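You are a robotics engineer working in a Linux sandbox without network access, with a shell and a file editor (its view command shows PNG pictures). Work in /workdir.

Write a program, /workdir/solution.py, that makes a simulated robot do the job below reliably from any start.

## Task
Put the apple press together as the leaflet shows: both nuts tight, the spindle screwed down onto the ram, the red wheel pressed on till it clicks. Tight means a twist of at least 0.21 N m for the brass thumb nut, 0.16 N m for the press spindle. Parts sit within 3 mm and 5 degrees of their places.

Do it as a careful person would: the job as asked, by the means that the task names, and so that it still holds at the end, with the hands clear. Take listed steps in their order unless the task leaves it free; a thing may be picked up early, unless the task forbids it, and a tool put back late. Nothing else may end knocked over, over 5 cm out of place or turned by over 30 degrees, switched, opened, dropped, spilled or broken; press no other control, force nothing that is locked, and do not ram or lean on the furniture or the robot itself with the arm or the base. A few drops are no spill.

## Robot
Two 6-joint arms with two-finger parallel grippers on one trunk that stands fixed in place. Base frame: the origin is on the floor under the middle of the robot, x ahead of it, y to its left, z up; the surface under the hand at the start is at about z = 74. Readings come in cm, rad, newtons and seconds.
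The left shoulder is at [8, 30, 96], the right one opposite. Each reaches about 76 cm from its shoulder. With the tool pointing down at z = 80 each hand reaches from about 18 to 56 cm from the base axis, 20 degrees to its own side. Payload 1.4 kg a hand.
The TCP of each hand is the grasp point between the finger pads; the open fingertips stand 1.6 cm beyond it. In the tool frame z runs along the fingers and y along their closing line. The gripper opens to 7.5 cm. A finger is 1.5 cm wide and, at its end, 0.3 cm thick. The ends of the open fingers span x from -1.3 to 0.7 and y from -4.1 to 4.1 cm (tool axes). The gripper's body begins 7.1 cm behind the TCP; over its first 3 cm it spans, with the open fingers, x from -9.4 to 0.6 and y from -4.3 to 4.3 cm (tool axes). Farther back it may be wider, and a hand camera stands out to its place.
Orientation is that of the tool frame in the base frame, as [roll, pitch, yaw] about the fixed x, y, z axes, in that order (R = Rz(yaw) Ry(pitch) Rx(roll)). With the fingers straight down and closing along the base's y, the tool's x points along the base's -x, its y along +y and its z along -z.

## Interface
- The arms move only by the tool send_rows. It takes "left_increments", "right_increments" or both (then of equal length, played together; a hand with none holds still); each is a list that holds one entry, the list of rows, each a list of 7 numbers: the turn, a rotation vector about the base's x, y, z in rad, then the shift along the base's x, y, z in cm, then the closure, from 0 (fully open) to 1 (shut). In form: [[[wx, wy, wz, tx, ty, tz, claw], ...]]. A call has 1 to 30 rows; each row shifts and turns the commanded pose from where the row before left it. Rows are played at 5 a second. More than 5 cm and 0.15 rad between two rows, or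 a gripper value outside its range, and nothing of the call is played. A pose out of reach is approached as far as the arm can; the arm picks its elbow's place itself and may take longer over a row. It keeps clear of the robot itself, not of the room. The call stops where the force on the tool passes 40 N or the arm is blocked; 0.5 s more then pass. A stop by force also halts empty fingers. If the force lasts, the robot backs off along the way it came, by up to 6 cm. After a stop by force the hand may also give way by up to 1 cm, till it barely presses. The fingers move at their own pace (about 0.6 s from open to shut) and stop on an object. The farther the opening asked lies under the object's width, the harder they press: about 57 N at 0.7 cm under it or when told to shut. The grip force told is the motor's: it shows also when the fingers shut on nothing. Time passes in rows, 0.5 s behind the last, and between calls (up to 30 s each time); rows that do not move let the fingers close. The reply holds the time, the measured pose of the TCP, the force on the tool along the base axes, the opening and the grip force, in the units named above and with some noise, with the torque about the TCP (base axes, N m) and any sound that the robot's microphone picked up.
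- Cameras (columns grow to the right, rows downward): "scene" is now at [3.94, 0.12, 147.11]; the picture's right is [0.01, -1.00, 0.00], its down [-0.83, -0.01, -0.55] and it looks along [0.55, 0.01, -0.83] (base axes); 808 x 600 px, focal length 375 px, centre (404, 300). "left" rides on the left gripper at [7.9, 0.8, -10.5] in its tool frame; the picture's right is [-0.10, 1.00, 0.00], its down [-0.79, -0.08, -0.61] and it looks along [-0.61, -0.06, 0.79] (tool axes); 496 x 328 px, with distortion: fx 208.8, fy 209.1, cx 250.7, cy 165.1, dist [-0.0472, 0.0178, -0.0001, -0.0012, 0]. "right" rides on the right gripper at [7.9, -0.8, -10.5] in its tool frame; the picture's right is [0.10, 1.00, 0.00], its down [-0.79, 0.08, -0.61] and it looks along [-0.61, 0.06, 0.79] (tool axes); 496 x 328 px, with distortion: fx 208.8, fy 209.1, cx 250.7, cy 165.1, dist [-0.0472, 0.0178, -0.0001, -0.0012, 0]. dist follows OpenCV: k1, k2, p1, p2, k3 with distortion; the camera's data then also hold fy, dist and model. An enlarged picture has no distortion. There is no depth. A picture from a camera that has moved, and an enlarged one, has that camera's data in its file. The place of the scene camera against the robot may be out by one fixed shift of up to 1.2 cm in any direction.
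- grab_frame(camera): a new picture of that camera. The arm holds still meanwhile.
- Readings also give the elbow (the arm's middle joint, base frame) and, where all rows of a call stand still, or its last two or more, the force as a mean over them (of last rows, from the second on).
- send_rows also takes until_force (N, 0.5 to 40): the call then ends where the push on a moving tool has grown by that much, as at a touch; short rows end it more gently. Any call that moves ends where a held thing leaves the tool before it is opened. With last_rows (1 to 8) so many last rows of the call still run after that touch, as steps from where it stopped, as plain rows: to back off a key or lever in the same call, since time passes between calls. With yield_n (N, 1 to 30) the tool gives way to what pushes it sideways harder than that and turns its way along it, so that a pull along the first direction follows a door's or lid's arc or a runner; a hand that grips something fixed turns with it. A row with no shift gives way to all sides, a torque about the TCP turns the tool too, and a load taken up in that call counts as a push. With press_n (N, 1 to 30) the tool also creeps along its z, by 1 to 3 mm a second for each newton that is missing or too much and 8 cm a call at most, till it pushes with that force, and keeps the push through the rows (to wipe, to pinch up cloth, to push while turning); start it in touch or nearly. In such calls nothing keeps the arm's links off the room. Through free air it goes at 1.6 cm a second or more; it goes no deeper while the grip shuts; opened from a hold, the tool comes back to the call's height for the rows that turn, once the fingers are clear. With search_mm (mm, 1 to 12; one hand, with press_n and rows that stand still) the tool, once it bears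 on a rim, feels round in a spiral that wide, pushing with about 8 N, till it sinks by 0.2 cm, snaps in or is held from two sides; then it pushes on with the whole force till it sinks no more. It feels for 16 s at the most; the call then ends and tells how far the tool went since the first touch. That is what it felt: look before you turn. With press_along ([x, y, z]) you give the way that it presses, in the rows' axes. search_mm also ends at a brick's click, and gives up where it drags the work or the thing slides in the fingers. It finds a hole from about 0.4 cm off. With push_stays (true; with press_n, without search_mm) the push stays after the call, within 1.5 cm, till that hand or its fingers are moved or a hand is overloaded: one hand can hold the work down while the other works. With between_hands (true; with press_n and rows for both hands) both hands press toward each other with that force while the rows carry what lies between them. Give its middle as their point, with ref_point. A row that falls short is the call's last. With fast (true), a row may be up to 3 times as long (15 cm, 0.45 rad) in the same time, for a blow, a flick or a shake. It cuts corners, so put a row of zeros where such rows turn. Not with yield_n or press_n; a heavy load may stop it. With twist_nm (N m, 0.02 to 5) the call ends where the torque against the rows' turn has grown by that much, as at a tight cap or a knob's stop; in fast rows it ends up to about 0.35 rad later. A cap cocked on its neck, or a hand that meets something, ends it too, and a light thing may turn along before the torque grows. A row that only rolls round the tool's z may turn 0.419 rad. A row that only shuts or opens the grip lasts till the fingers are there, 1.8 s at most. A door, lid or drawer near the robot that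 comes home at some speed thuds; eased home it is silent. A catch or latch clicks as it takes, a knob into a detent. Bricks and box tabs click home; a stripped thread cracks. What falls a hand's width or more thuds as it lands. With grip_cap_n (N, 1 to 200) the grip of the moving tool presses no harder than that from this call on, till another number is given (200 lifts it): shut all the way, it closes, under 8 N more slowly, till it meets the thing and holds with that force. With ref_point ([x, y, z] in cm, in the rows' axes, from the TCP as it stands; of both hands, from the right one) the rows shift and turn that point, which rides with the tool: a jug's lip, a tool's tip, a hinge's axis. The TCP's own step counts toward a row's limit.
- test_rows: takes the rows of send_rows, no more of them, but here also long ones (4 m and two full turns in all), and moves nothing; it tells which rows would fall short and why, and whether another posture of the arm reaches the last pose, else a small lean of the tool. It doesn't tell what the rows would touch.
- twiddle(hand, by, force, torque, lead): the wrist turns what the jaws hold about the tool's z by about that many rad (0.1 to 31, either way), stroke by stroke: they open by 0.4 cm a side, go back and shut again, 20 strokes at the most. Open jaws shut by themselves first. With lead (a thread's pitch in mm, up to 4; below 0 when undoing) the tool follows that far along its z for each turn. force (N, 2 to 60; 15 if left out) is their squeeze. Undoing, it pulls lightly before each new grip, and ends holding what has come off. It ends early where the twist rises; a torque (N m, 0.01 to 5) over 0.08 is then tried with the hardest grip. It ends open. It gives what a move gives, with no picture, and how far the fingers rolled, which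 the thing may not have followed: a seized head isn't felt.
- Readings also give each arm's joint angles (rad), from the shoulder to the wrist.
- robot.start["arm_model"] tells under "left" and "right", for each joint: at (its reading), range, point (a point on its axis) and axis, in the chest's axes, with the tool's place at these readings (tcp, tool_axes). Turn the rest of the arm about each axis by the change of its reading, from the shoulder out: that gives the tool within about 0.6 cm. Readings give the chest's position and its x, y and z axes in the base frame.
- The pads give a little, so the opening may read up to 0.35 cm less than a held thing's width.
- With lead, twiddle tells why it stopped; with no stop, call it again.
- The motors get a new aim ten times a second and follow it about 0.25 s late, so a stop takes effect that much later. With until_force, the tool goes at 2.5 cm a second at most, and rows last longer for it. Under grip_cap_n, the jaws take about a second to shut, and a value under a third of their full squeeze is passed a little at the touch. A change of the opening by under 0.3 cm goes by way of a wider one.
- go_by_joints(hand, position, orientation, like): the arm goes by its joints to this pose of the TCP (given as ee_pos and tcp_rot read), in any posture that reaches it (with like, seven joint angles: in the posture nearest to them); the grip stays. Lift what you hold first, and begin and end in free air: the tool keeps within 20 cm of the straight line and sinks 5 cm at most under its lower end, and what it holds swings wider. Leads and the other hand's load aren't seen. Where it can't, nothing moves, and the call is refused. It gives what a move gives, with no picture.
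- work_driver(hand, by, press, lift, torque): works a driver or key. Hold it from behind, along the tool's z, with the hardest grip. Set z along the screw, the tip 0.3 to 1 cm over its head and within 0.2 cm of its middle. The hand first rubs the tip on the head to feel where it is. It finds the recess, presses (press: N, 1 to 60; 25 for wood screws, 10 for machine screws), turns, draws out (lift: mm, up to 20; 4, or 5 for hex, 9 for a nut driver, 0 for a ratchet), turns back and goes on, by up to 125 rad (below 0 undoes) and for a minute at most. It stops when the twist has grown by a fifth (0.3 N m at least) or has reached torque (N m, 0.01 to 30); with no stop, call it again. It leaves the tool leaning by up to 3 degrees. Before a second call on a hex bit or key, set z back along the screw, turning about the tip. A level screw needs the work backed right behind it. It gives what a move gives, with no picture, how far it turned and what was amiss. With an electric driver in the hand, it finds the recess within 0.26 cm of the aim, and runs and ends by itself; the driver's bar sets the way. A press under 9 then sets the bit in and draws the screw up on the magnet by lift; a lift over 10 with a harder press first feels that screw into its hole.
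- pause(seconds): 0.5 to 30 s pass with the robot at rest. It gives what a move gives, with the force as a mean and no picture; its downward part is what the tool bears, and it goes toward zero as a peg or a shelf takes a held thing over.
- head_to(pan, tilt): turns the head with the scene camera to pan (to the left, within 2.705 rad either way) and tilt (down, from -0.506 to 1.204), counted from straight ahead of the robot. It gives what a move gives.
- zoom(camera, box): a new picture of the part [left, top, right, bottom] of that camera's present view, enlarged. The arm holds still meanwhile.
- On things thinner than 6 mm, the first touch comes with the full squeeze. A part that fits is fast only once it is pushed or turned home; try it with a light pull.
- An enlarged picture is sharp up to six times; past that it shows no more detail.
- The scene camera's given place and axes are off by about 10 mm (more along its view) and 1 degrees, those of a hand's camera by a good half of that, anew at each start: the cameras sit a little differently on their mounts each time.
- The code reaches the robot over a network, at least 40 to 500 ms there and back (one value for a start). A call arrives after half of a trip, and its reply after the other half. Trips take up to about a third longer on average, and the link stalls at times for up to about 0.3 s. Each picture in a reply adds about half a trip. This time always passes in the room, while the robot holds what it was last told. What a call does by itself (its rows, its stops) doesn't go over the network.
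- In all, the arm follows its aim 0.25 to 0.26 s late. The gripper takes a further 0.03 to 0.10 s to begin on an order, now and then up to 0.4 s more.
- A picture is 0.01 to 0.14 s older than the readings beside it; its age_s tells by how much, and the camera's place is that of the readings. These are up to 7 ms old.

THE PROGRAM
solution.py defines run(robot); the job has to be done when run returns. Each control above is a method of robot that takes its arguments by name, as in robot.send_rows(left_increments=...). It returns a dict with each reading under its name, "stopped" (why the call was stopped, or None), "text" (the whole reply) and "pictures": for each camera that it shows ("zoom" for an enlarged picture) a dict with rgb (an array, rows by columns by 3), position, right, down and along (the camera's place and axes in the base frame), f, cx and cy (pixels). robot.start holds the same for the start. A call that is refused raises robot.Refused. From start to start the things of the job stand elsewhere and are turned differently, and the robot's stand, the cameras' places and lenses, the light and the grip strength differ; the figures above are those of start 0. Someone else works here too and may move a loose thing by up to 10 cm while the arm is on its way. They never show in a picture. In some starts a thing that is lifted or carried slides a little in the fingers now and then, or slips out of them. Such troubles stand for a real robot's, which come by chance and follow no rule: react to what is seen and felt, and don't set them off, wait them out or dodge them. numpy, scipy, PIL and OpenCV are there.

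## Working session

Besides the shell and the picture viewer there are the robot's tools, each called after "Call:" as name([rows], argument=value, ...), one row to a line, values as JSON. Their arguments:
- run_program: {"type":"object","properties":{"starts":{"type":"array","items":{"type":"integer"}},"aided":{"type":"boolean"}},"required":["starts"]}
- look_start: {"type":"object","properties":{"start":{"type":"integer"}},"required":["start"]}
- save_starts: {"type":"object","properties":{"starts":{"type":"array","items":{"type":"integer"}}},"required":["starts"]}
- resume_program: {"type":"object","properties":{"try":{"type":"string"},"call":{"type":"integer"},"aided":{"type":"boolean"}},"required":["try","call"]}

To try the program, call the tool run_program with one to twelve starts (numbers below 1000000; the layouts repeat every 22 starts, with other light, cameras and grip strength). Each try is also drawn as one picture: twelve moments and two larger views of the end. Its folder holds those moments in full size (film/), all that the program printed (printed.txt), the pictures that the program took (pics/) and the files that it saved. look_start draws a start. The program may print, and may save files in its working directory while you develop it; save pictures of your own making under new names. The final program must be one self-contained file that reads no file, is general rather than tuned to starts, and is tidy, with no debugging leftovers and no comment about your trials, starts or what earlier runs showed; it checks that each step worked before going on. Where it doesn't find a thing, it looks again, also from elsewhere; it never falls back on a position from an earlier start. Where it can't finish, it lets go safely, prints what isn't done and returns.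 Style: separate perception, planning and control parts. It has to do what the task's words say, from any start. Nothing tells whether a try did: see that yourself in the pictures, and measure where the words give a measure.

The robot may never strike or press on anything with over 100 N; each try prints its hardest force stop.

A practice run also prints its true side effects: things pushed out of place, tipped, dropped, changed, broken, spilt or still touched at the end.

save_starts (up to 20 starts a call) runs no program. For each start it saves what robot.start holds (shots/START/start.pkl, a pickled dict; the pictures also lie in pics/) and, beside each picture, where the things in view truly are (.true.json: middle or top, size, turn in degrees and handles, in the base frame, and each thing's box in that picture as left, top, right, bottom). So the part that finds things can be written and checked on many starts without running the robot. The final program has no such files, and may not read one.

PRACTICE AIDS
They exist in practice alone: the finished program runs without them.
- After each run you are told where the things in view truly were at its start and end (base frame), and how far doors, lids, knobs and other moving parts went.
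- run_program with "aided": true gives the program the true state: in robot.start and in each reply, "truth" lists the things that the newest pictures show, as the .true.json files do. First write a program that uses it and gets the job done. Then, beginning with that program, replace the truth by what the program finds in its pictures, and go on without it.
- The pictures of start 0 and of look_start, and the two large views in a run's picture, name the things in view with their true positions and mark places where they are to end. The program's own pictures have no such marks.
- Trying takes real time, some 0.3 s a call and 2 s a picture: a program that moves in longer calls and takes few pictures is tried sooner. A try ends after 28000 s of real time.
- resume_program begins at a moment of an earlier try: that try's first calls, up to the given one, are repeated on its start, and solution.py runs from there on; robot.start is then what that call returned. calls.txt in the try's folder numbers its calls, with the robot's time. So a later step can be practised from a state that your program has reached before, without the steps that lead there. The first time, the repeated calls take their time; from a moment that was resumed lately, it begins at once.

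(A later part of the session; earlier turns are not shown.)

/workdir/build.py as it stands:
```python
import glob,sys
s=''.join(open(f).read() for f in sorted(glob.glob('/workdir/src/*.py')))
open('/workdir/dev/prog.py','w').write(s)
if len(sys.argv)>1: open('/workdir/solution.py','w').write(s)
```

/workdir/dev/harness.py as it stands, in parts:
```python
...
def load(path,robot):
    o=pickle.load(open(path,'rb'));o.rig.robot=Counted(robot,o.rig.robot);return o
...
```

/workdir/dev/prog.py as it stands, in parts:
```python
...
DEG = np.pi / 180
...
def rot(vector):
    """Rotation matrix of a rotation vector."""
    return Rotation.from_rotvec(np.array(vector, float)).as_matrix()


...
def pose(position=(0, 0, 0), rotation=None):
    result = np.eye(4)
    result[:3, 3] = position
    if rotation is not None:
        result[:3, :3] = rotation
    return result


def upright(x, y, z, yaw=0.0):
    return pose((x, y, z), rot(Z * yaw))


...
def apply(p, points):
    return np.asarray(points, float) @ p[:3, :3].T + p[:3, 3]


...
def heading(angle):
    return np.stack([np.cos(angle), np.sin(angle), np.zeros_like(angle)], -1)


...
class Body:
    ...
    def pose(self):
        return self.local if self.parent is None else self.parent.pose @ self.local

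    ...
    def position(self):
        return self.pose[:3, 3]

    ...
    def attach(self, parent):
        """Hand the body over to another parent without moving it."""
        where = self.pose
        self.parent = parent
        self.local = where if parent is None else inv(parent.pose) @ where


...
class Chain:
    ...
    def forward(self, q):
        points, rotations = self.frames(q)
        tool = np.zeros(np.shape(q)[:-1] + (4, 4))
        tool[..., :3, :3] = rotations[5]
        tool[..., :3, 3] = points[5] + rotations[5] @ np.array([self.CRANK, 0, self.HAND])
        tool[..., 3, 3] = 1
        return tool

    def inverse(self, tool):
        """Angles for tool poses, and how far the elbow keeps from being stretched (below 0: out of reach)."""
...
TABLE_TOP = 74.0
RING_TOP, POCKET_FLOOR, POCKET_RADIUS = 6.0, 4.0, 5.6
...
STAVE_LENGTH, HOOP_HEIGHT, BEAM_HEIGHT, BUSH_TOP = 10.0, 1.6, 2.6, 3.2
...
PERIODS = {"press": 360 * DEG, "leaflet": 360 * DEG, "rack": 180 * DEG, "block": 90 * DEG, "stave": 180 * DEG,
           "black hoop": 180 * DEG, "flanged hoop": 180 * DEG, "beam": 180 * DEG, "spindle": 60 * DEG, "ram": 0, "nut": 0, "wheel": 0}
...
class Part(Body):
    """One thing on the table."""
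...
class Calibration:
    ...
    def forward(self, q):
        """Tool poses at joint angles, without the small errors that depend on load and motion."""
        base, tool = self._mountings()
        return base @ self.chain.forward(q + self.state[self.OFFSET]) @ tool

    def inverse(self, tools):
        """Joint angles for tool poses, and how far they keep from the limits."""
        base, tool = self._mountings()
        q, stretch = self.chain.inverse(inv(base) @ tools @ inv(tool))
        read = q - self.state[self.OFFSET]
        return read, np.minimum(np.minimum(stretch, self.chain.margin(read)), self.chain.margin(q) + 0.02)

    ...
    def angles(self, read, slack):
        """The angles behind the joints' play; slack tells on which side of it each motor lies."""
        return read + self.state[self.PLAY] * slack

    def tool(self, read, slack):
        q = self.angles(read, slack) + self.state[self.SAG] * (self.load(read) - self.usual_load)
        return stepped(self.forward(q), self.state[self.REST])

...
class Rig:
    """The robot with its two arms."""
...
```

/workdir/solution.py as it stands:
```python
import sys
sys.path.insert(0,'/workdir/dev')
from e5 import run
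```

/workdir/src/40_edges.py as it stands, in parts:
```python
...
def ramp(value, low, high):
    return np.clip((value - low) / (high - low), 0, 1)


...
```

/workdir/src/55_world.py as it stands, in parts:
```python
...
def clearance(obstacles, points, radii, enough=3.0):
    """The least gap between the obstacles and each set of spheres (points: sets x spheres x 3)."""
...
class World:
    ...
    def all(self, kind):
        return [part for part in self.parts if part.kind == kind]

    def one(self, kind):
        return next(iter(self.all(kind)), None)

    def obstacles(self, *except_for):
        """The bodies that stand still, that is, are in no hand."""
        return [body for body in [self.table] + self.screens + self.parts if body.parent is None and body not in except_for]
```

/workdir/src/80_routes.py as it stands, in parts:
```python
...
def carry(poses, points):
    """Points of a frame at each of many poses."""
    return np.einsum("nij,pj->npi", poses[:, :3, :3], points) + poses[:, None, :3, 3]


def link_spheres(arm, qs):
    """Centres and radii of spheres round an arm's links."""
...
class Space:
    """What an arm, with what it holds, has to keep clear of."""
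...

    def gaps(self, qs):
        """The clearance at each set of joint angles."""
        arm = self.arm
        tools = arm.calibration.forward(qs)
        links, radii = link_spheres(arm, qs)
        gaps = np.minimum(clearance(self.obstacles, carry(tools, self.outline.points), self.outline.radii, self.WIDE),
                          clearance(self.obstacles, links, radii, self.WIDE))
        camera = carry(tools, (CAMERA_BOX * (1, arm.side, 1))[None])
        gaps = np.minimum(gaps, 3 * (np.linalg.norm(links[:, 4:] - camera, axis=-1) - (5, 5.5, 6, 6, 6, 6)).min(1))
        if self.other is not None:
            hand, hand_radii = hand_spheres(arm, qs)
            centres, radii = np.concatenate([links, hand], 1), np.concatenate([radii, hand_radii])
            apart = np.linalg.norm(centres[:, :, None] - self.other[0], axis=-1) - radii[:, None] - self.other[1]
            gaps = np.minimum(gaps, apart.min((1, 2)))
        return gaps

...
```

```bash
cd /workdir && for f in harness data t22 e1 e2 e4 e5; do echo "### $f"; cat dev/$f.py; done; cat ov.py mont.py; ls runs
```

```text
### harness
import sys,pickle,os,time,importlib
sys.path.insert(0,'/workdir/dev');sys.path.insert(0,'/workdir')
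import prog
from prog import *
from mont import mont
np.set_printoptions(precision=2,suppress=True,linewidth=170)
class Counted:
    def __init__(s,robot,n=0): s.r=robot;s.n=n;s.start=robot.start;s.Refused=robot.Refused;s.last=robot.start
    def __getattr__(s,k):
        if k.startswith('__') or k in('r','n'): raise AttributeError(k)
        f=getattr(s.r,k)
        def g(**kw):
            s.n+=1;r=f(**kw);s.last=r;return r
        return g
    def __reduce__(s): return (int,(s.n,))
def save(obj,name): pickle.dump(obj,open(name+'.pkl','wb'));print('checkpoint',name,'call',obj.rig.robot.n)
def load(path,robot):
    o=pickle.load(open(path,'rb'));o.rig.robot=Counted(robot,o.rig.robot);return o
def draw(view,targets,bodies,scale=1,spacing=4):
    im=(255*view.image[...,::-1]**.7).astype('uint8')
    im=cv2.resize(im,None,fx=scale,fy=scale,interpolation=cv2.INTER_CUBIC)
    if not targets: return im
    e=Edges(view,targets,bodies,spacing)
    if len(e.pixels)==0: return im
    o,w=e.search(view,4,2); ok=((np.abs(o)<1.5)&(w>.12)).any(1)
    for p,k in zip(e.pixels,ok):
        q=(p+.5)*scale-.5
        cv2.circle(im,(int(round(q[0]*16)),int(round(q[1]*16))),8,(0,255,0) if k else (255,0,255),-1,cv2.LINE_AA,4)
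    return im
NP=[0]
def snap(view,targets,bodies,tag=''):
    im=draw(view,targets,bodies,1,7);cv2.putText(im,'%d %s'%(NP[0],tag),(3,14),0,.45,(0,255,255),1);cv2.imwrite('ov_%03d.jpg'%NP[0],im);NP[0]+=1
def tool(p,az,tilt,roll=0): return pose(p,rot(Z*az*DEG)@rot(Y*(np.pi-tilt*DEG))@rot(Z*roll*DEG))
def truth_world():
    cl,D,_,locs=pickle.load(open('/workdir/dev/cam1.pkl','rb'))
    w=World();kinds=['stave']*12+['black hoop','flanged hoop','ram','beam','rack','press','nut','nut','wheel','block','spindle']
    w.parts=[Part(k,l,cov=spread(1,.15)) for k,l in zip(kinds,locs)]
    w.screens=[Body('leaflet',[box(ROOM,(18,40),(-20,20),(0,27))],w.one('press').pose)]
    return w,cl
def sstep(a,b):
    s=step_between(a,b);return 'turn %s shift %s'%((s[:3]/DEG).round(1),s[3:].round(2))
### data
from harness import *
import glob,json
def pic(path):
    d=json.load(open(path[:-4]+'.json'));d['rgb']=cv2.imread(path)[...,::-1].copy();return d
def parked(n):
    d=[x for x in sorted(glob.glob('/workdir/runs/01[345]_start%d'%n))][0]
    fs=sorted(glob.glob(d+'/pics/*zoom.png'));return [pic(f) for f in fs]
def mosaic(n):
    P=parked(n);t=P[1:];rgb=np.vstack([np.hstack([p['rgb'] for p in t[3*j:3*j+3]]) for j in range(2)])
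    return dict(t[0],rgb=rgb)
### t22
from data import *
def survey(n,verbose=True):
    m=mosaic(n);cam=Camera(camera_pose(m),None,None);v=View(m,cam);W=World()
    cam.balance(v,grid((38,80),(-50,50),1.5))
    t=time.time();c=Clues(v);out=[]
    places=grid((18,82),(-75,75),.5);places=places[np.hypot(places[:,0]-6,np.abs(places[:,1])-30)<78]
    # press and camera
    sc,T=likely_poses([c],'press',np.eye(4),grid((30,75),(-35,35),1.),1)[0]
    pr=Part('press',T,cov=spread((.02,.02,4),(1.5,1.5,.01)));cam.cov=spread((1,1,0),(0,0,1.5));W.parts.append(pr)
    f=Fit([v],[pr],[W.table,pr],[cam,pr],passes=4);out.append(('press',round(sc,2),round(f.support[pr],2),f.seen[pr]))
    cam.cov=f.covariance(cam);c.explain([pr])
    sc,T=likely_poses([c],'leaflet',np.eye(4),grid((pr.position[0]+8,100),(-40,40),.7),1)[0]
    lf=Part('leaflet',T,cov=spread((0,1.5,3),(.8,.8,.1)));W.parts.append(lf)
    f=Fit([v],[lf],[W.table]+W.parts,[lf]);out.append(('leaflet',round(sc,2),round(f.support[lf],2),round(tilt_of(lf.pose)/DEG,1)));c.explain([lf])
    sc,T=likely_poses([c],'rack',np.eye(4),grid((18,75),(-60,60),.8),1)[0]
    rk=Part('rack',T,cov=spread((.02,.02,4),(1,1,.01)));S=[Part('stave',rk.pose@pose(s)) for s in RACK_SLOTS];[s.attach(rk) for s in S];W.parts+=[rk]+S
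    pr.cov=spread((.02,.02,.3),(.5,.5,.01))
    f=Fit([v],[rk,pr]+S,[W.table]+W.parts,[cam,pr,rk]);out.append(('rack',round(sc,2),round(f.support[rk],2),round(min(f.support[s] for s in S),2)));c.explain([rk]+S)
    for k in ('beam','ram','block','wheel','black hoop','flanged hoop','nut','nut','spindle'):
        p=find(k,[c],[W.table]+W.parts,places)
        if p is None: out.append((k,'NONE'));continue
        W.parts.append(p);c.explain([p]);out.append((k,)+tuple(round(float(x),2) for x in p.merit))
    free=[p for p in W.parts if p.parent is None and p.kind!='leaflet']
    for rnd in range(2):
        for p in free: p.cov=resting_spread(p,1,2)
        cam.cov=spread((1,1,0),(0,0,1.5))
        f=Fit([v],free+S,[W.table]+W.parts,[cam]+free,passes=2,seek=False)
        weak=[p for p in free if f.support[p]<.9]
        if rnd or not weak: break
        for p in weak:
            p.cov=resting_spread(p,.5,4);Fit([v],[p]+[s for s in S if s.parent is p],[W.table]+W.parts,[p],passes=2)
    out=[o for o in out if o[1]=='NONE' or o[1]<.7]+[('weak',p.kind,round(f.support[p],2)) for p in free if f.support[p]<.9]
    P=W.one('press').position;out.append(('rack-press',(rk.position-P).round(2).tolist()[:2],round(wrap(yaw_of(rk.pose)-yaw_of(pr.pose),np.pi)/DEG,1)))
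    out.append(('far',[(p.kind[:5],round(np.hypot(p.position[0]-6,abs(p.position[1])-30),1)) for p in free if np.hypot(p.position[0]-6,abs(p.position[1])-30)>66]))
    if verbose: print(n,'%.1fs'%(time.time()-t),sstep(camera_pose(m),cam.pose),' '.join(str(o).replace(' ','').replace("'","").replace('np.float64','').replace('np.float32','') for o in out))
    return W,v,c
if __name__=='__main__':
    ims=[];Ws={}
    for n in map(int,sys.argv[1:]):
        W,v,c=survey(n);Ws[n]=W
        im=draw(v,W.parts,[W.table]+W.parts,1,3);ims.append(cv2.resize(im[100:1100,400:2200],None,fx=.5,fy=.5,interpolation=cv2.INTER_AREA))
        pickle.dump(W,open('/workdir/dev/world%d.pkl'%n,'wb'))
    c.gain(np.zeros((1,3)),np.zeros(1,int));ims.append((np.stack([c.gains[STEEL],c.gains[WOOD],c.gains[RED]],-1)[50:550,200:1100]*127+127).astype('uint8'))
    mont(ims[-4:],'/workdir/v/a.png',2)
### e1
from harness import *
class J: pass
def go(j,arm,T,width=None):
    q,m=arm.calibration.inverse(T) if np.ndim(T)==2 else (np.array(T),1)
    assert m>0,(q,m)
    load=part_outline(arm.held.kind).moved(arm.held.local) if arm.held else None
    sp=Space(arm,j.world.obstacles(),arm.width if width is None else max(width,arm.width),load,j.rig.other(arm))
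    t=time.time();path=sp.route(arm.q,q);assert path is not None
    if width is not None: arm.claw=1-width/7.5
    s=arm.follow(path)
    if s: print('STOP',s)
def fix(j,arm,pts,land,loose=(),tag='',border=1.):
    v=j.sight.hand_view(arm,pts,border);T=arm.pose;old=[b.local for b in loose]
    f=j.sight.fix(arm,[v],land,loose)
    print(NP[0],tag,'good' if f.good else 'BAD',[(b.name,round(f.support[b],2),f.seen[b]) for b in list(land)[:2]+list(loose)],'hand',sstep(T,arm.pose),[sstep(o,b.local) for o,b in zip(old,loose)])
    snap(v,list(land)+list(loose),j.sight.bodies(),tag);return f
def setup(robot):
    j=J();j.rig=Rig(Counted(robot));j.world,j.cam=truth_world();j.sight=Sight(j.rig,j.world)
    W=j.world;pr=W.one('press')
    for arm in j.rig.arms:
        arm.slide(Z*8,3);go(j,arm,[arm.side*1.3,0,1.3,1.2,0,0])
    for arm in j.rig.arms:
        go(j,arm,tool((30,arm.side*52,86),0,-12))
        for w in (7.5,3):
            arm.set_width(w);print('mount',j.sight.fit_mount(arm),sstep(arm.mount,arm.camera.local))
        for p,az,t,r in [((44,10,101),-30,50,0),((50,14,100),-60,35,0),((42,-2,101),0,50,20),((48,8,99),-45,60,-50)]:
            go(j,arm,tool((p[0],p[1]*arm.side,p[2]),az*arm.side,t,r*arm.side));fix(j,arm,corners_of(pr),[pr],tag='cal')
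        print(arm.calibration.state[:6]/DEG,arm.calibration.state[21:24])
        go(j,arm,[arm.side*1.3,0,1.3,1.2,0,0])
    return j
def run(robot):
    j=setup(robot);save(j,'setup')
### e2
from e1 import *
PINCH=np.array([0,0,.7])
def pinch(point,closing,approach):
    y,z=unit(closing),unit(approach);R=np.column_stack([np.cross(y,z),y,z]);return pose(np.asarray(point)-R@PINCH,R)
def stave_grasps():
    for ax,w in ((X,1.),(Y,2.4)):
        for sg in(1,-1):
            for th in range(-60,61,10):
                for d in (.7,1.2,2,3,5):
                    yield dict(T=pinch((0,0,10-d),sg*ax,rot(ax*th*DEG)@-Z),w=w,th=th,d=d,sg=sg)
def pocket(pr,k): return pr.pose@upright(0,0,0,k*30*DEG)@pose((POCKET_RADIUS,0,POCKET_FLOOR))
def options(j,arm,st,k):
    W=j.world;pr=W.one('press');G=list(stave_grasps());out=[]
    for flip in (0,np.pi):
        goal=pocket(pr,k)@upright(0,0,0,flip)
        for w in (1.,2.4):
            g=[x for x in G if x['w']==w];T=np.array([x['T'] for x in g])
            q1,m1=arm.calibration.inverse(st.pose@T);q2,m2=arm.calibration.inverse(goal@T);m3=arm.calibration.inverse(shifted(goal,Z*5)@T)[1]
            ok=np.flatnonzero(np.minimum(np.minimum(m1,m2),m3)>.06)
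            if not len(ok): continue
            sp=Space(arm,W.obstacles(st),w+.9);c1=sp.gaps(q1[ok]);c2=Space(arm,W.obstacles(st),w+.5).gaps(q2[ok])
            for i,a,b in zip(ok,c1,c2):
                if min(a,b)>.15: out.append(dict(g[i],flip=flip,c1=round(a,2),c2=round(b,2),m=round(min(m1[i],m2[i],m3[i]),2),goal=goal))
    return out
def state(arm,tag=''): print('  ',tag,'tcp',arm.pose[:3,3],'lag',sstep(arm.reading,arm.command),'F',arm.force,'w %.2f g %.1f'%(arm.width,arm.squeeze),('foot',inv(arm.ref)[:3,:3]@(arm.held.position-arm.ref[:3,3])) if arm.held and hasattr(arm,'ref') else '')
def pick(j,arm,st,g,land):
    opening=g['w']+1.0
    T=st.pose@g['T'];go(j,arm,shifted(T,Z*3.5),opening)
    st.cov=spread((1.5,1.5,2),(.15,.15,.03))
    fix(j,arm,corners_of(st),land,[st],'pre',3)
    T=st.pose@g['T'];arm.slide_to(shifted(T,Z*(g['d']+1.2)));fix(j,arm,corners_of(st),land,[st],'near',2)
    T=st.pose@g['T'];arm.settle(shifted(T,Z*(g['d']+1.2)),PINCH,.1);arm.slide_to(T,.8);print('miss',arm.miss(T,PINCH));arm.settle(T,PINCH,.08);print('miss',arm.miss(T,PINCH))
    fix(j,arm,corners_of(st),land,[st],'at',2);print('true miss',sstep(arm.pose,st.pose@g['T']))
    arm.set_width(0);state(arm,'shut');st.attach(arm.hand);arm.held=st
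    print(arm.slide(Z*4,.8));state(arm,'lifted');st.cov=spread(2.5,.25)
    fix(j,arm,corners_of(st),[],[st],'held');print('in hand vs plan',sstep(inv(g['T']),st.local))
def hover(j,arm,st,goal,h,tag='hover'):
    pr=j.world.one('press');arm.ref=goal
    st.cov=spread(.7,.05)
    f=fix(j,arm,np.vstack([corners_of(st),apply(goal,[(0,0,2.2)])]),[pr],[st],tag,2.5);state(arm,tag)
def run(robot):
    j=load('/workdir/runs/008_start0/setup.pkl',robot);W=j.world;arm=j.rig.left;pr=W.one('press');S=W.all('stave')
    for n,k in ((0,1),(1,2),(2,3)):
        st=S[n];o=options(j,arm,st,k);o.sort(key=lambda g:-(min(g['c1'],g['c2'],.6)+min(g['m'],.3)*2+(g['w']==1)*.3+.05*g['d']));g=o[0];print({k:v for k,v in g.items() if k not in('T','goal')},len(o))
        pick(j,arm,st,g,[W.one('rack')]+[s for s in S if s is not st and s.position[1]>15])
        goal=g['goal'];go(j,arm,shifted(goal,Z*4)@inv(st.local));hover(j,arm,st,goal,4)
        for i in range(3):
            T=shifted(goal,Z*2.6)@inv(st.local);foot=st.local[:3,3]
            if i==0: arm.slide_to(T)
            print(arm.settle(T,foot,.05),arm.miss(T,foot));hover(j,arm,st,goal,2.6)
        save(j,'hover%d'%k)
        s=arm.play([[0]*6+[1]]*3,press_n=8,press_along=[0,0,-1],search_mm=4);print(s,j.rig.text);state(arm,'searched')
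        st.cov=spread(3,.3);hover(j,arm,st,goal,0,'after');print(sstep(goal,st.pose))
        arm.set_width(g['w']+.8);st.attach(None);arm.held=None;state(arm,'open');arm.slide(Z*4);state(arm,'up')
        st.cov=spread(2,.5);fix(j,arm,corners_of(st),[pr],[st],'left',2);print(sstep(goal,st.pose))
if __name__=='__main__':
    j=pickle.load(open('/workdir/runs/008_start0/setup.pkl','rb'));S=j.world.all('stave')
    for k in range(12):
        t=time.time();o=options(j,j.rig.left,S[8],k);print(k,len(o),'%.2f s'%(time.time()-t),sorted({(g['w'],g['th']) for g in o}))
### e4
from harness import *
def run(robot):
    rig=Rig(Counted(robot))
    rows={}
    for arm in rig.arms:
        up=arm.chain.inverse(shifted(arm.command,Z*9))[0]
        rows[arm]=arm.rows_to([up,np.array([arm.side*1.3,0,1.3,1.2,0,0])])
    print(rig.play(rows))
    r=robot.head_to(pan=0,tilt=0.95)
    robot.zoom(camera='scene',box=[0,0,808,600])
    for j in range(2):
        for i in range(3):
            robot.zoom(camera='scene',box=[i*808/3,80+j*200,(i+1)*808/3,80+(j+1)*200])
    robot.head_to(pan=0,tilt=-0.4)
### e5
from harness import *
def run(robot):
    robot.start=dict(pickle.load(open('/workdir/shots/0/start.pkl','rb')),**{k:v for k,v in robot.start.items() if k!='pictures'});rig=Rig(Counted(robot));arm=rig.left;log=[]
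    q0=arm.calibration.inverse(tool((56,10,104),-20,45))[0];arm.follow(np.linspace(arm.q,q0,12)[1:])
    rnd=np.random.default_rng(0);d=np.array([1,-1.6,-1,1,-1,1])*DEG;s=np.array([.5,1.1,.7,.7,.6,.5])*DEG*np.sign(d)
    P={'step':[2*d,2*d,0*d,0*d],'ramp2':[2*d,2*d,d,0*d,0*d],'ramp5':[2.5*d,2.5*d,2*d,1.5*d,d,.5*d,0*d,0*d],'ease':[3*d,3*d,1.8*d,.9*d,.35*d,.1*d,0*d,0*d],
       'dither':[s*a for a in (2,-1.8,1.6,-1.4,1.2,-1,.8,-.6,.4,-.2,0,0)]}
    for name,prof in P.items():
        E=[];L=[]
        for i in range(8):
            q=q0+rnd.normal(0,.25,6)*DEG;arm.play(arm.rows_to([q+o for o in prof]))
            E.append(step_between(arm.command,arm.reading)[3:]);L.append((q-arm.read)/DEG)
        print(name,'tip mean',np.mean(E,0),'std',np.std(E,0),'lead',np.mean(L,0),'std',np.std(L,0))
import sys,glob,cv2
from mont import mont
d=sorted(glob.glob('/workdir/runs/%03d_*'%int(sys.argv[1])))[0] if sys.argv[1]!='last' else sorted(glob.glob('/workdir/runs/*'))[-1]
fs=sorted(glob.glob(d+'/ov_*.jpg'))
if len(sys.argv)>2:
    ids=[]
    for a in sys.argv[2:]:
        if ':' in a: lo,hi=a.split(':');ids+=list(range(len(fs)))[int(lo or 0):int(hi) if hi else None]
        else: ids.append(int(a))
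    fs=[fs[i] for i in ids]
ims=[cv2.imread(f) for f in fs];ims=[cv2.resize(i,(437,324),interpolation=cv2.INTER_AREA) if i.shape[0]>400 and len(ims)>4 else i for i in ims]
mont(ims,'/workdir/v/a.png',3 if len(ims)>4 else 2)
import sys, cv2, numpy as np
def mont(files,out,cols=2,crop=None,scale=1.0,label=True):
    ims=[]
    for f in files:
        im=cv2.imread(f) if isinstance(f,str) else f.copy()
        if crop: im=im[crop[1]:crop[3],crop[0]:crop[2]]
        if scale!=1: im=cv2.resize(im,None,fx=scale,fy=scale,interpolation=cv2.INTER_CUBIC if scale>1 else cv2.INTER_AREA)
        im=np.ascontiguousarray(im)
        if label and isinstance(f,str): cv2.putText(im,'/'.join(f.split('/')[-3:]).replace('/pics','').replace('.png',''),(3,14),0,0.45,(0,255,255),1)
        ims.append(im)
    h=max(i.shape[0] for i in ims); w=max(i.shape[1] for i in ims)
    rows=(len(ims)+cols-1)//cols
    M=np.zeros((h*rows,w*cols,3),np.uint8)
    for k,i in enumerate(ims):
        M[k//cols*h:k//cols*h+i.shape[0],k%cols*w:k%cols*w+i.shape[1]]=i
    cv2.imwrite(out,M)
if __name__=='__main__':
    mont(sys.argv[4:],sys.argv[1],int(sys.argv[2]),scale=float(sys.argv[3]))
002_start0
003_start0
004_start0
005_start0
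006_start0
007_start0
008_start0
009_start0
010_start0
011_start0
012_start0
013_start0
013_start1
014_start10
014_start2
014_start3
014_start4
014_start5
014_start6
014_start7
014_start8
014_start9
015_start11
015_start12
015_start13
015_start14
015_start15
015_start16
015_start17
015_start18
015_start19
016_start0
016_start7
017_start0
018_start0
019_start0
```

View /workdir/start0/pics/000_scene.png

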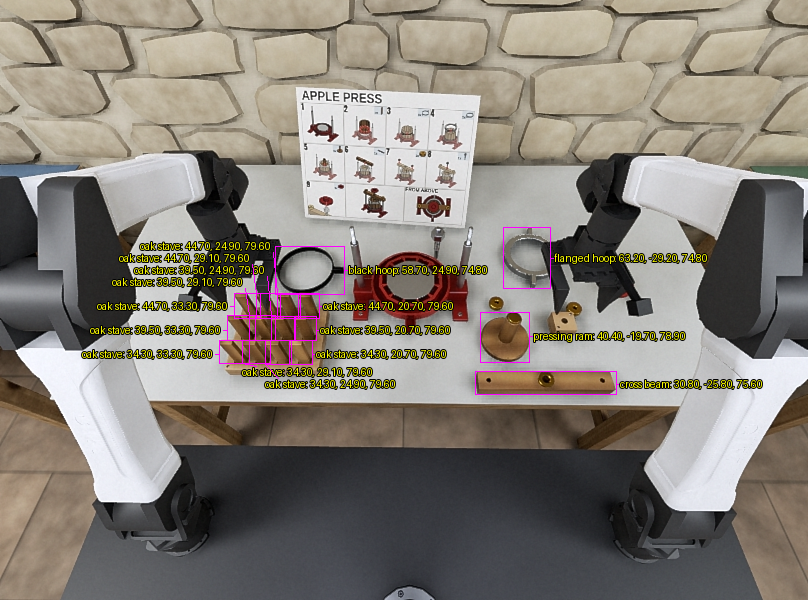

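```bash
cd /workdir && ls runs/002_start0/pics | head -50; ls v; cat runs/002_start0/calls.txt | head -30; cat shots/0/pics/*scene*.true.json | head -c 1500; ls shots/0 shots/0/pics
```

```text
000_left.json
000_left.png
000_right.json
000_right.png
000_scene.json
000_scene.png
001_zoom.json
001_zoom.png
002_zoom.json
002_zoom.png
003_zoom.json
003_zoom.png
004_zoom.json
004_zoom.png
005_zoom.json
005_zoom.png
006_zoom.json
006_zoom.png
007_zoom.json
007_zoom.png
008_zoom.json
008_zoom.png
009_zoom.json
009_zoom.png
010_zoom.json
010_zoom.png
011_zoom.json
011_zoom.png
012_zoom.json
012_zoom.png
013_zoom.json
013_zoom.png
015_zoom.json
015_zoom.png
a.png
b.png
c.png
1 0.2 s zoom
2 0.6 s zoom
3 1.0 s zoom
4 1.5 s zoom
5 1.9 s zoom
6 2.3 s zoom
7 2.7 s zoom
8 3.2 s zoom
9 3.6 s zoom
10 4.0 s zoom
11 4.4 s zoom
12 4.9 s zoom
13 5.3 s zoom
14 5.7 s zoom
{"time_s": 0.0, "things": [{"name": "oak stave", "centre": [34.3, 33.3, 79.6], "size": [2.4, 1.0, 10.0], "yaw": -90.0, "tilt": 0, "foot_top_z": [74.6, 84.6], "box": [219, 340, 249, 363]}, {"name": "oak stave", "centre": [34.3, 29.1, 79.6], "size": [2.4, 1.0, 10.0], "yaw": -90.0, "tilt": 0, "foot_top_z": [74.6, 84.6], "box": [242, 340, 270, 363]}, {"name": "oak stave", "centre": [34.3, 24.9, 79.6], "size": [2.4, 1.0, 10.0], "yaw": -90.0, "tilt": 0, "foot_top_z": [74.6, 84.6], "box": [265, 340, 291, 364]}, {"name": "oak stave", "centre": [34.3, 20.7, 79.6], "size": [2.4, 1.0, 10.0], "yaw": -90.0, "tilt": 0, "foot_top_z": [74.6, 84.6], "box": [289, 340, 312, 364]}, {"name": "oak stave", "centre": [39.5, 33.3, 79.6], "size": [2.4, 1.0, 10.0], "yaw": -90.0, "tilt": 0, "foot_top_z": [74.6, 84.6], "box": [227, 315, 255, 340]}, {"name": "oak stave", "centre": [39.5, 29.1, 79.6], "size": [2.4, 1.0, 10.0], "yaw": -90.0, "tilt": 0, "foot_top_z":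 [74.6, 84.6], "box": [249, 315, 275, 340]}, {"name": "oak stave", "centre": [39.5, 24.9, 79.6], "size": [2.4, 1.0, 10.0], "yaw": -90.0, "tilt": 0, "foot_top_z": [74.6, 84.6], "box": [271, 316, 295, 340]}, {"name": "oak stave", "centre": [39.5, 20.7, 79.6], "size": [2.4, 1.0, 10.0], "yaw": -90.0, "tilt": 0, "foot_top_z": [74.6, 84.6], "box": [294, 316, 316, 340]}, {"name": "oak stave", "centre": [44.7, 33.3, 79.6], "size": [2.4, 1.0, 10.0], "yaw": -90.0, "tilt": 0, "foot_top_z": [74.6, 84.6], "box": [234, 293, 260, 318]}, {"name": "oak stave", "cshots/0:
pics
start.pkl

shots/0/pics:
000_left.json
000_left.png
000_left.true.json
000_right.json
000_right.png
000_right.true.json
000_scene.json
000_scene.png
000_scene.true.json
```

```bash
cd /workdir && python3 mont.py v/a.png 4 0.5 runs/002_start0/pics/0{01,02,03,04,05,06,07,08,09,10,11,12}_zoom.png
```

```text
(no output)
```

View /workdir/v/a.png

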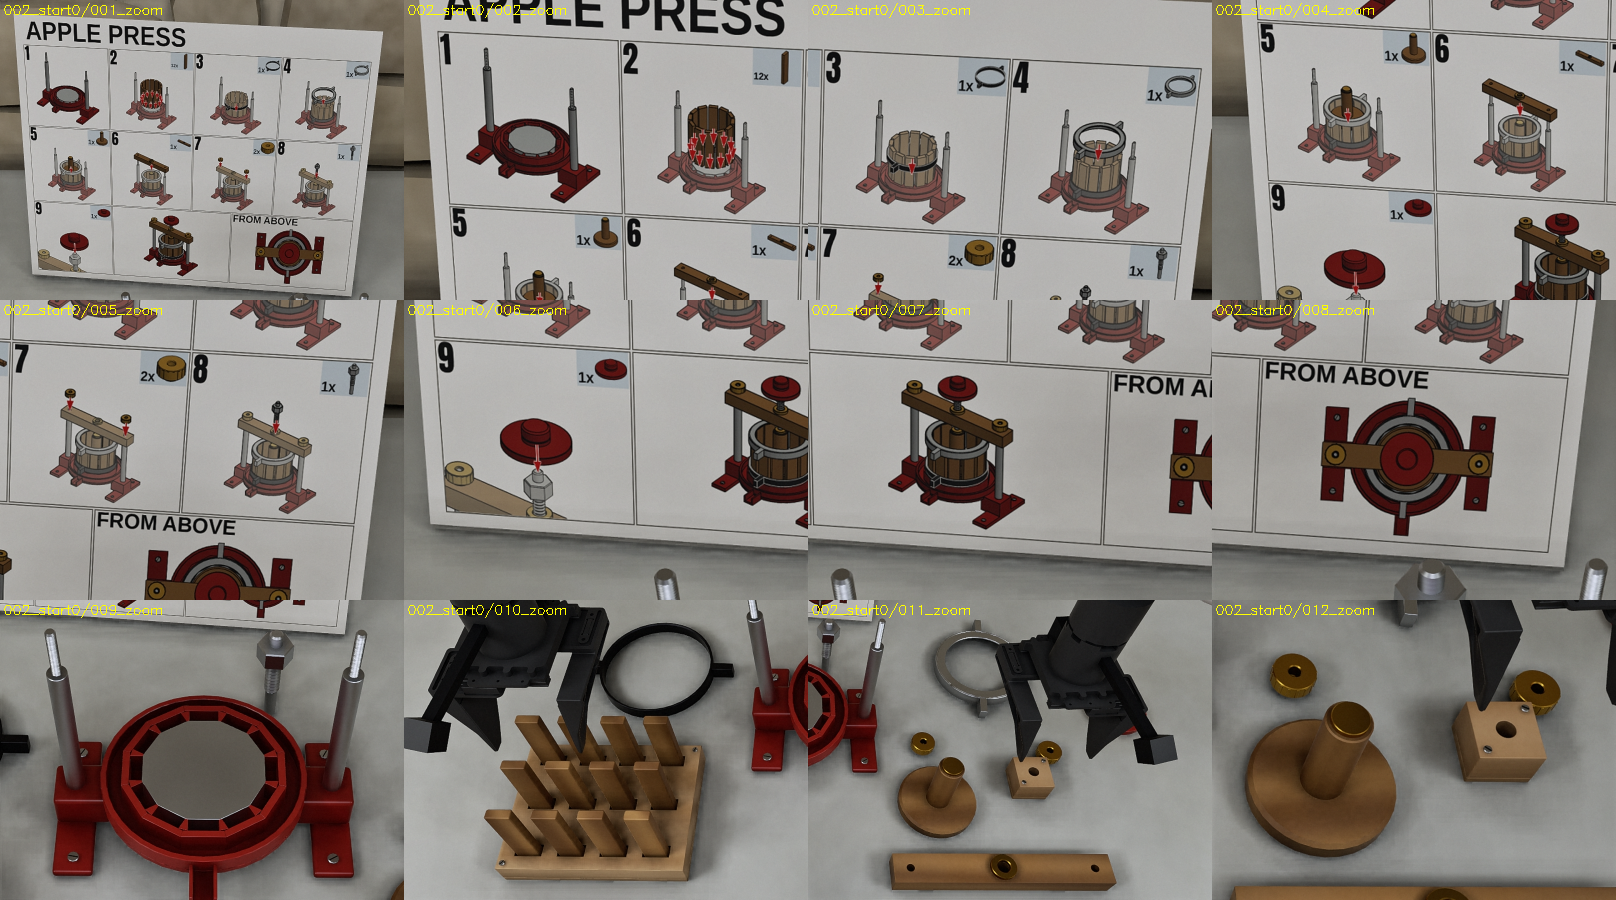

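```bash
cd /workdir && cat > src/82_grasps.py <<'EOF'


# =============================================================================
# Planning: grasps
# =============================================================================

PINCH = np.array([0.1, 0, 0.95])


class Grasp:
    """A pose of the tool in a part's frame: the fingertips meet at a point, leaning about their closing line."""

    def __init__(self, point, azimuth, lean, width, merit=0.0):
        closing = heading(azimuth * DEG)
        approach = rot(closing * lean * DEG) @ -Z
        rotation = np.column_stack([np.cross(closing, approach), closing, approach])
        self.tool = pose(np.asarray(point) - rotation @ PINCH, rotation)
        self.lean, self.width, self.merit = lean, width, merit


def stave_grasps():
    for depth, merit in ((0.55, -0.5), (1.0, -0.15), (1.8, 0), (3.2, 0)):
        for lean in range(-60, 61, 10):
            for azimuth, width in ((0, 1.0), (90, 2.4)):
                yield Grasp((0, 0, STAVE_LENGTH - depth), azimuth, lean, width, merit - 0.006 * abs(lean))


def hoop_grasps(wall, wall_merit):
    for lean in range(-55, 56, 5):
        for out, height, merit in ((7.7, 0.7, 0), (8.1, 0.8, -0.1), (8.4, 1.1, -0.4)):
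            yield Grasp((out, 0, height), 90, lean, 0.96, merit)
    for azimuth in range(30, 151, 20):
        for lean, flip in itertools.product(range(-45, 46, 15), (0, 180)):
            yield Grasp((6.61 - wall / 2) * heading(azimuth * DEG) + 0.75 * Z, azimuth + flip, lean, wall, wall_merit)


def beam_grasps():
    for along, lean in itertools.product((-7, -4, 0, 4, 7), range(-60, 61, 10)):
        yield Grasp((along, 0, 1.2), 90, lean, 3.6, -0.07 * abs(along))
    for azimuth, lean in itertools.product(range(0, 180, 15), range(0, 56, 10)):
        yield Grasp((0, 0, 3.25), azimuth, -lean, 2.96, -1.0)


def round_grasps(width, heights, azimuth=0):
    for (height, merit), lean in itertools.product(heights, range(-60, 21, 4)):
        yield Grasp((0, 0, height), azimuth, lean, width, merit - 0.003 * abs(lean))


GRASPS = {
    "stave": list(stave_grasps()),
    "black hoop": list(hoop_grasps(0.26, -0.3)),
    "flanged hoop": list(hoop_grasps(1.41, -0.8)),
    "ram": list(round_grasps(2.96, [(7.6, 0), (8.4, -0.1), (5.5, -0.1)])),
    "beam": list(beam_grasps()),
    "nut": list(round_grasps(3.11, [(0.9, 0), (1.15, -0.2)])),
    "spindle": list(round_grasps(2.76, [(8.0, 0)], 30)),
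    "wheel": list(round_grasps(3.18, [(1.6, 0), (1.95, -0.2)])),
}


def symmetries(kind):
    """The turns about its own axis that leave a thing looking the same."""
    return np.array([upright(0, 0, 0, yaw) for yaw in np.arange(0, 359 * DEG, PERIODS[kind] or 12 * DEG)])


class Station:
    """A place at which a part is picked up or put down, by a straight way from some height above."""

    def __init__(self, where, rise, room=0.5, early=((0.0, 0.0),)):
        self.where, self.rise = where, rise
        self.room = room
        self.early = early


class Choice:
    """The best way to use one grasp at one station."""

    def __init__(self, rating, where, early):
        self.rating, self.where, self.early = rating, where, early


class Planner:
    """Chooses arms, grasps and places to regrasp."""

    def __init__(self, rig, world):
        self.rig, self.world = rig, world

    def choices(self, arm, part, station, grasps=None, obstacles=None):
        """For each grasp that serves at a station: the best of the part's symmetric poses."""
        grasps = GRASPS[part.kind] if grasps is None else grasps
        obstacles = self.world.obstacles(part) if obstacles is None else obstacles
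        wheres = station.where @ symmetries(part.kind)
        found = {}
        for width in {grasp.width for grasp in grasps}:
            alike = [grasp for grasp in grasps if grasp.width == width]
            tools = (wheres @ np.array([grasp.tool for grasp in alike])[:, None]).reshape(-1, 4, 4)
            space = Space(arm, obstacles, width + station.room)
            for early, cost in station.early:
                ratings = self._rate(space, tools, early, station.rise).reshape(len(alike), -1) - cost
                for grasp, row in zip(alike, ratings):
                    if row.max() > (found[grasp].rating if grasp in found else -np.inf):
                        found[grasp] = Choice(row.max(), wheres[row.argmax()], early)
        return found

    @staticmethod
    def _rate(space, tools, low, high):
        """0 for tool poses with ample room and reach all the way up, less for tight ones, -inf for impossible ones."""
        heights = np.linspace(low, high, int((high - low) / 3.5) + 2)
        qs, margins = space.arm.calibration.inverse(np.array([pose(Z * height) @ tools for height in heights]))
        margin = margins.min(0)
        gap = np.where(margin > 0.015, np.inf, -1.0)
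        for q in qs:
            alive = np.flatnonzero(gap > 0.05)
            if len(alive):
                gap[alive] = np.minimum(gap[alive], space.gaps(q[alive], floor=0.25))
        strain = 0.05 * np.sum(qs[0, :, 4:] ** 2, 1)
        rating = -1.5 * ramp(gap, 0.6, 0) ** 2 - 0.3 * ramp(gap, 2, 0) - 1.2 * ramp(margin, 0.25, 0) ** 2 - strain
        return np.where(gap > 0.05, rating, -np.inf)
EOF
python3 - <<'EOF'
import re
p='/workdir/src/80_routes.py';s=open(p).read()
s=s.replace('''    def gaps(self, qs):
        """The clearance at each set of joint angles."""
        arm = self.arm
        tools = arm.calibration.forward(qs)
        links, radii = link_spheres(arm, qs)
        gaps = np.minimum(clearance(self.obstacles, carry(tools, self.outline.points), self.outline.radii, self.WIDE),
                          clearance(self.obstacles, links, radii, self.WIDE))
''','''    def gaps(self, qs, floor=0.0):
        """The clearance at each set of joint angles; the table counts as lower by floor."""
        arm = self.arm
        tools = arm.calibration.forward(qs)
        links, radii = link_spheres(arm, qs)
        points = carry(tools, self.outline.points)
        gaps = np.minimum(clearance(self.obstacles, points, self.outline.radii, self.WIDE),
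                          clearance(self.obstacles, links, radii, self.WIDE))
        gaps = np.minimum(gaps, (points[..., 2] - self.outline.radii).min(1) - TABLE_TOP + floor)
        gaps = np.minimum(gaps, (links[..., 2] - radii).min(1) - TABLE_TOP)
''')
open(p,'w').write(s)
p='/workdir/src/55_world.py';s=open(p).read()
s=s.replace('''[self.table] + self.screens + self.parts if''','''self.screens + self.parts if''')
open(p,'w').write(s)
EOF
python3 build.py
cat > dev/t30.py <<'EOF'
from harness import *
class Fake:
    def __init__(s,n): s.start=pickle.load(open('/workdir/shots/%d/start.pkl'%n,'rb'))
def world(n):
    W=pickle.load(open('/workdir/dev/world%d.pkl'%n,'rb'))
    for s in W.all('stave'): s.attach(None)
    return W
def pocket(pr,k): return pr.pose@upright(0,0,0,k*30*DEG)@pose((POCKET_RADIUS,0,POCKET_FLOOR))
if __name__=='__main__':
  for n in map(int,sys.argv[1:]):
    W=world(n);rig=Rig(Fake(n));P=Planner(rig,W);pr=W.one('press');t=time.time();out=[]
    left=W.all('stave');todo=list(range(12))
    far=lambda k:min(np.linalg.norm(pocket(pr,k)[:2,3]-(6,s*30)) for s in (1,-1))
    todo.sort(key=lambda k:-pocket(pr,k)[0,3])
    for k in todo:
        best=None;st=Station(pocket(pr,k),3,.4,((0,0),(.7,.2),(1.3,.6)))
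        for arm in rig.arms:
            put=P.choices(arm,left[0],st,obstacles=W.obstacles())
            if not put: continue
            gs=sorted(put,key=lambda g:-put[g].rating-g.merit)[:25]
            for s in sorted(left,key=lambda s:np.linalg.norm(s.position[:2]-arm.chain.origin[:2]))[:4]:
                get=P.choices(arm,s,Station(s.pose,4,1.),gs)
                for g in get:
                    r=get[g].rating+put[g].rating+g.merit
                    if best is None or r>best[0]: best=r,arm,s,g,put[g],get[g]
        if best is None: out.append('%d:NONE'%k);s=left.pop();s.local=pocket(pr,k);continue
        r,arm,s,g,c,c0=best;left.remove(s);s.local=c.where
        out.append('%d:%s%s%d%s(%.1f/%.1f)'%(k,arm.name[0],'T' if g.width==1 else 'W',g.lean,'+%.1f'%c.early if c.early else '',c0.rating,c.rating))
    print(n,pr.position[:2].round(0),'%.0fs'%(time.time()-t),' '.join(out),flush=True)
EOF
cd dev && python3 t30.py 0 2 8 18 5
```

```text
0 [52. -0.] 2s 0:lW-50(-0.3/-0.0) 11:rT-40+1.3(-0.5/-1.0) 1:lT-40+1.3(-0.3/-1.0) 10:lW-60+1.3(-0.3/-1.8) 2:NONE 9:rT-60(-0.2/-0.3) 3:lT-40(-0.3/-0.3) 8:lT-40(-0.3/-0.3) 4:rT-60(-0.2/-0.3) 7:lT-40(-0.2/-0.3) 5:rT-60+0.7(-0.5/-0.5) 6:lT-20+0.7(-0.1/-0.8)
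2 [ 56. -14.] 2s 0:rW-50(-0.4/-0.0) 11:rT-40+1.3(-0.1/-1.1) 1:rW-60+1.3(-0.2/-1.8) 10:rT-20+0.7(-0.3/-2.7) 2:rW-60+1.3(-0.3/-1.8) 9:rT-50(-0.1/-0.3) 3:rT-40(-0.1/-0.3) 8:rT-40(-0.1/-0.3) 4:rT-40(-0.1/-0.3) 7:rT-50(-0.1/-0.4) 5:rT-50(-0.1/-0.5) 6:lT-60+1.3(-0.2/-0.9)
8 [60. -4.] 1s 0:rW-60(-0.4/-0.1) 11:lW-60+1.3(-0.2/-1.8) 1:rW-60+1.3(-0.3/-1.8) 10:lW-60+1.3(-0.2/-2.1) 2:rW-60+1.3(-0.8/-1.8) 9:rT-60(-0.2/-0.3) 3:lT-50(-0.3/-0.3) 8:lT-50(-0.3/-0.3) 4:lT40(-0.3/-0.8) 7:lT-40(-0.2/-0.4) 5:lW-40+1.3(-0.0/-1.7) 6:lT-60+1.3(-0.2/-1.0)
18 [63. -1.] 1s 0:lW-60(-0.3/-0.7) 1:rW-60+1.3(-0.9/-1.8) 11:lW-60+1.3(-0.0/-1.9) 2:NONE 10:NONE 3:lT-50(-0.4/-0.3) 9:lT-60(-1.3/-0.5) 4:lT-50(-0.5/-1.0) 8:lT-50(-0.7/-0.3) 5:lW-40+1.3(-0.0/-1.7) 7:lT-40+1.3(-0.8/-1.6) 6:lW-40+1.3(-0.0/-1.9)
5 [ 46. -10.] 3s 0:rT-30(-0.1/-0.1) 11:rT-20+0.7(-0.1/-0.7) 1:lT-40+1.3(-0.2/-1.0) 10:rT-20+0.7(-0.1/-0.6) 2:rT-20+0.7(-0.3/-0.8) 9:rT-40(-0.0/-0.3) 3:rT-40(-0.0/-0.3) 8:rT-40(-0.1/-0.4) 4:rT-40(-0.1/-0.3) 7:lT-40(-0.2/-0.3) 5:rT-40(-0.0/-0.3) 6:lT-30+0.7(-0.1/-0.7)
```

```bash
cd /workdir && python3 - <<'EOF'
p='/workdir/src/82_grasps.py';s=open(p).read()
s=s.replace('''    for depth, merit in ((0.55, -0.5), (1.0, -0.15), (1.8, 0), (3.2, 0)):
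        for lean in range(-60, 61, 10):
            for azimuth, width in ((0, 1.0), (90, 2.4)):
                yield Grasp((0, 0, STAVE_LENGTH - depth), azimuth, lean, width, merit - 0.006 * abs(lean))
''','''    for depth, merit in ((0.25, -0.6), (0.6, -0.25), (1.1, -0.1), (1.8, 0), (3.2, 0)):
        for lean in range(-60, 41, 10):
            point = (STAVE_LENGTH - depth) * Z
            yield Grasp(point, 90, lean, 2.4, merit - 0.004 * abs(lean))
            for aside in (0, -0.6 * np.sign(lean)) if abs(lean) > 15 else (0,):
                yield Grasp(point + aside * -Y, 0, lean, 1.0, merit - 0.004 * abs(lean) - 0.1 * abs(aside))
''')
open(p,'w').write(s)
EOF
python3 build.py
cat > dev/t31.py <<'EOF'
from t30 import *
g=[x for x in GRASPS['stave'] if x.width==1 and x.lean==-40][:2]
print([(apply(x.tool,PINCH).round(2),x.tool[:3,2].round(2)) for x in g])
for n in map(int,sys.argv[1:]):
    W=world(n);rig=Rig(Fake(n));P=Planner(rig,W);pr=W.one('press');t=time.time();out=[]
    S=W.all('stave');base=[b for b in W.obstacles() if b not in S]
    there={k:Part('stave',pocket(pr,k)) for k in range(12)}
    use={arm:[g for g,c in P.choices(arm,S[0],Station(min(S,key=lambda s:np.linalg.norm(s.position[:2]-arm.chain.origin[:2])).pose,4,1.),obstacles=base).items()] for arm in rig.arms}
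    while there:
        best=None
        for k in there:
            st=Station(pocket(pr,k),3,.4,((0,0),(.7,.15),(1.2,.4),(1.5,.8)))
            for arm in rig.arms:
                put=P.choices(arm,S[0],st,use[arm],base+[there[i] for i in there if i!=k])
                for g in put:
                    r=put[g].rating+g.merit
                    if best is None or r>best[0]: best=r,arm,k,g,put[g]
        if best is None: out.append('NONE%s'%list(there));break
        r,arm,k,g,c=best;del there[k]
        out.append('%d:%s%s%dd%.1f%s(%.1f)'%(k,arm.name[0],'T' if g.width==1 else 'W',g.lean,10-apply(g.tool,PINCH)[2],'+%.1f'%c.early if c.early else '',r))
    print(n,pr.position[:2].round(0),'%.0fs'%(time.time()-t),' '.join(out[::-1]),flush=True)
EOF
cd dev && python3 t31.py 0 2 8 18 5
```

```text
[(array([0.  , 0.  , 9.75]), array([ 0.  , -0.64, -0.77])), (array([ 0.  , -0.6 ,  9.75]), array([ 0.  , -0.64, -0.77]))]
0 [52. -0.] 12s 0:lW-40d3.2(-0.2) 10:lW-50d1.8(-0.4) 11:rT-40d0.2+1.2(-1.4) 2:rW-50d1.8(-0.4) 1:lT-40d0.2+1.2(-1.4) 3:lT-40d1.8(-0.5) 4:rT-40d1.8(-0.5) 5:rT-40d1.8(-0.5) 6:rT-40d1.8(-0.5) 7:lT-30d0.6(-0.7) 9:rT-40d1.1(-0.6) 8:lT-30d0.6+0.7(-0.9)
2 [ 56. -14.] 10s 2:rW-40d3.2(-0.3) 0:rW-40d1.8(-0.4) 1:rW-40d0.2+1.5(-1.9) 11:rT-40d0.2+1.2(-1.6) 10:rT-30d0.6+1.2(-1.4) 3:rT-40d1.8(-0.5) 4:rT-40d1.8(-0.5) 5:rT-40d1.8(-0.5) 6:rT-40d1.8(-0.6) 7:rT-20d1.8(-0.5) 8:rT-20d1.1(-0.7) 9:rT-20d1.1+0.7(-0.8)
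8 [60. -4.] 6s 10:lW-60d3.2(-0.5) 11:lW-60d0.2+1.5(-2.0) 0:rW-60d0.2+1.5(-2.0) 2:rW-60d1.8(-0.4) 1:rW-60d0.2+1.5(-2.0) 9:rT-40d1.8(-0.5) 8:lT-50d3.2(-0.5) 7:lT-50d1.8(-0.5) 6:lT-50d3.2(-0.7) 5:rT-40d1.1+0.7(-0.8) 3:lT-50d0.6(-0.8) 4:rT-40d0.6+1.2(-1.1)
18 [63. -1.] 5s 10:lW-60d3.2(-1.1) 0:rW-60d3.2(-0.6) 11:lW-60d0.2+1.5(-2.1) 2:rW-60d1.8(-0.9) 1:rW-60d0.2+1.5(-2.0) 3:lT-50d1.8(-0.5) 4:rT-50d1.8(-0.5) 5:rT-50d1.8(-0.5) 6:rT-60d1.8(-0.7) 7:lT-50d0.6+0.7(-1.1) 9:rT-50d1.1+0.7(-0.7) 8:lT-50d0.6+1.2(-1.2)
5 [ 46. -10.] 19s 1:rW-20d3.2(-0.1) 2:rT-20d1.1+0.7(-1.0) 0:rT-40d1.8(-0.6) 11:rT-20d1.1+0.7(-0.8) 10:rT-20d1.1+0.7(-0.8) 3:rT-40d1.8(-0.5) 9:rT-40d1.8(-0.5) 8:lT-40d3.2(-0.5) 7:rT0d1.8(-0.3) 6:rT0d3.2(-0.3) 5:rT-10d1.8(-0.5) 4:rT-20d1.1+0.7(-0.8)
```

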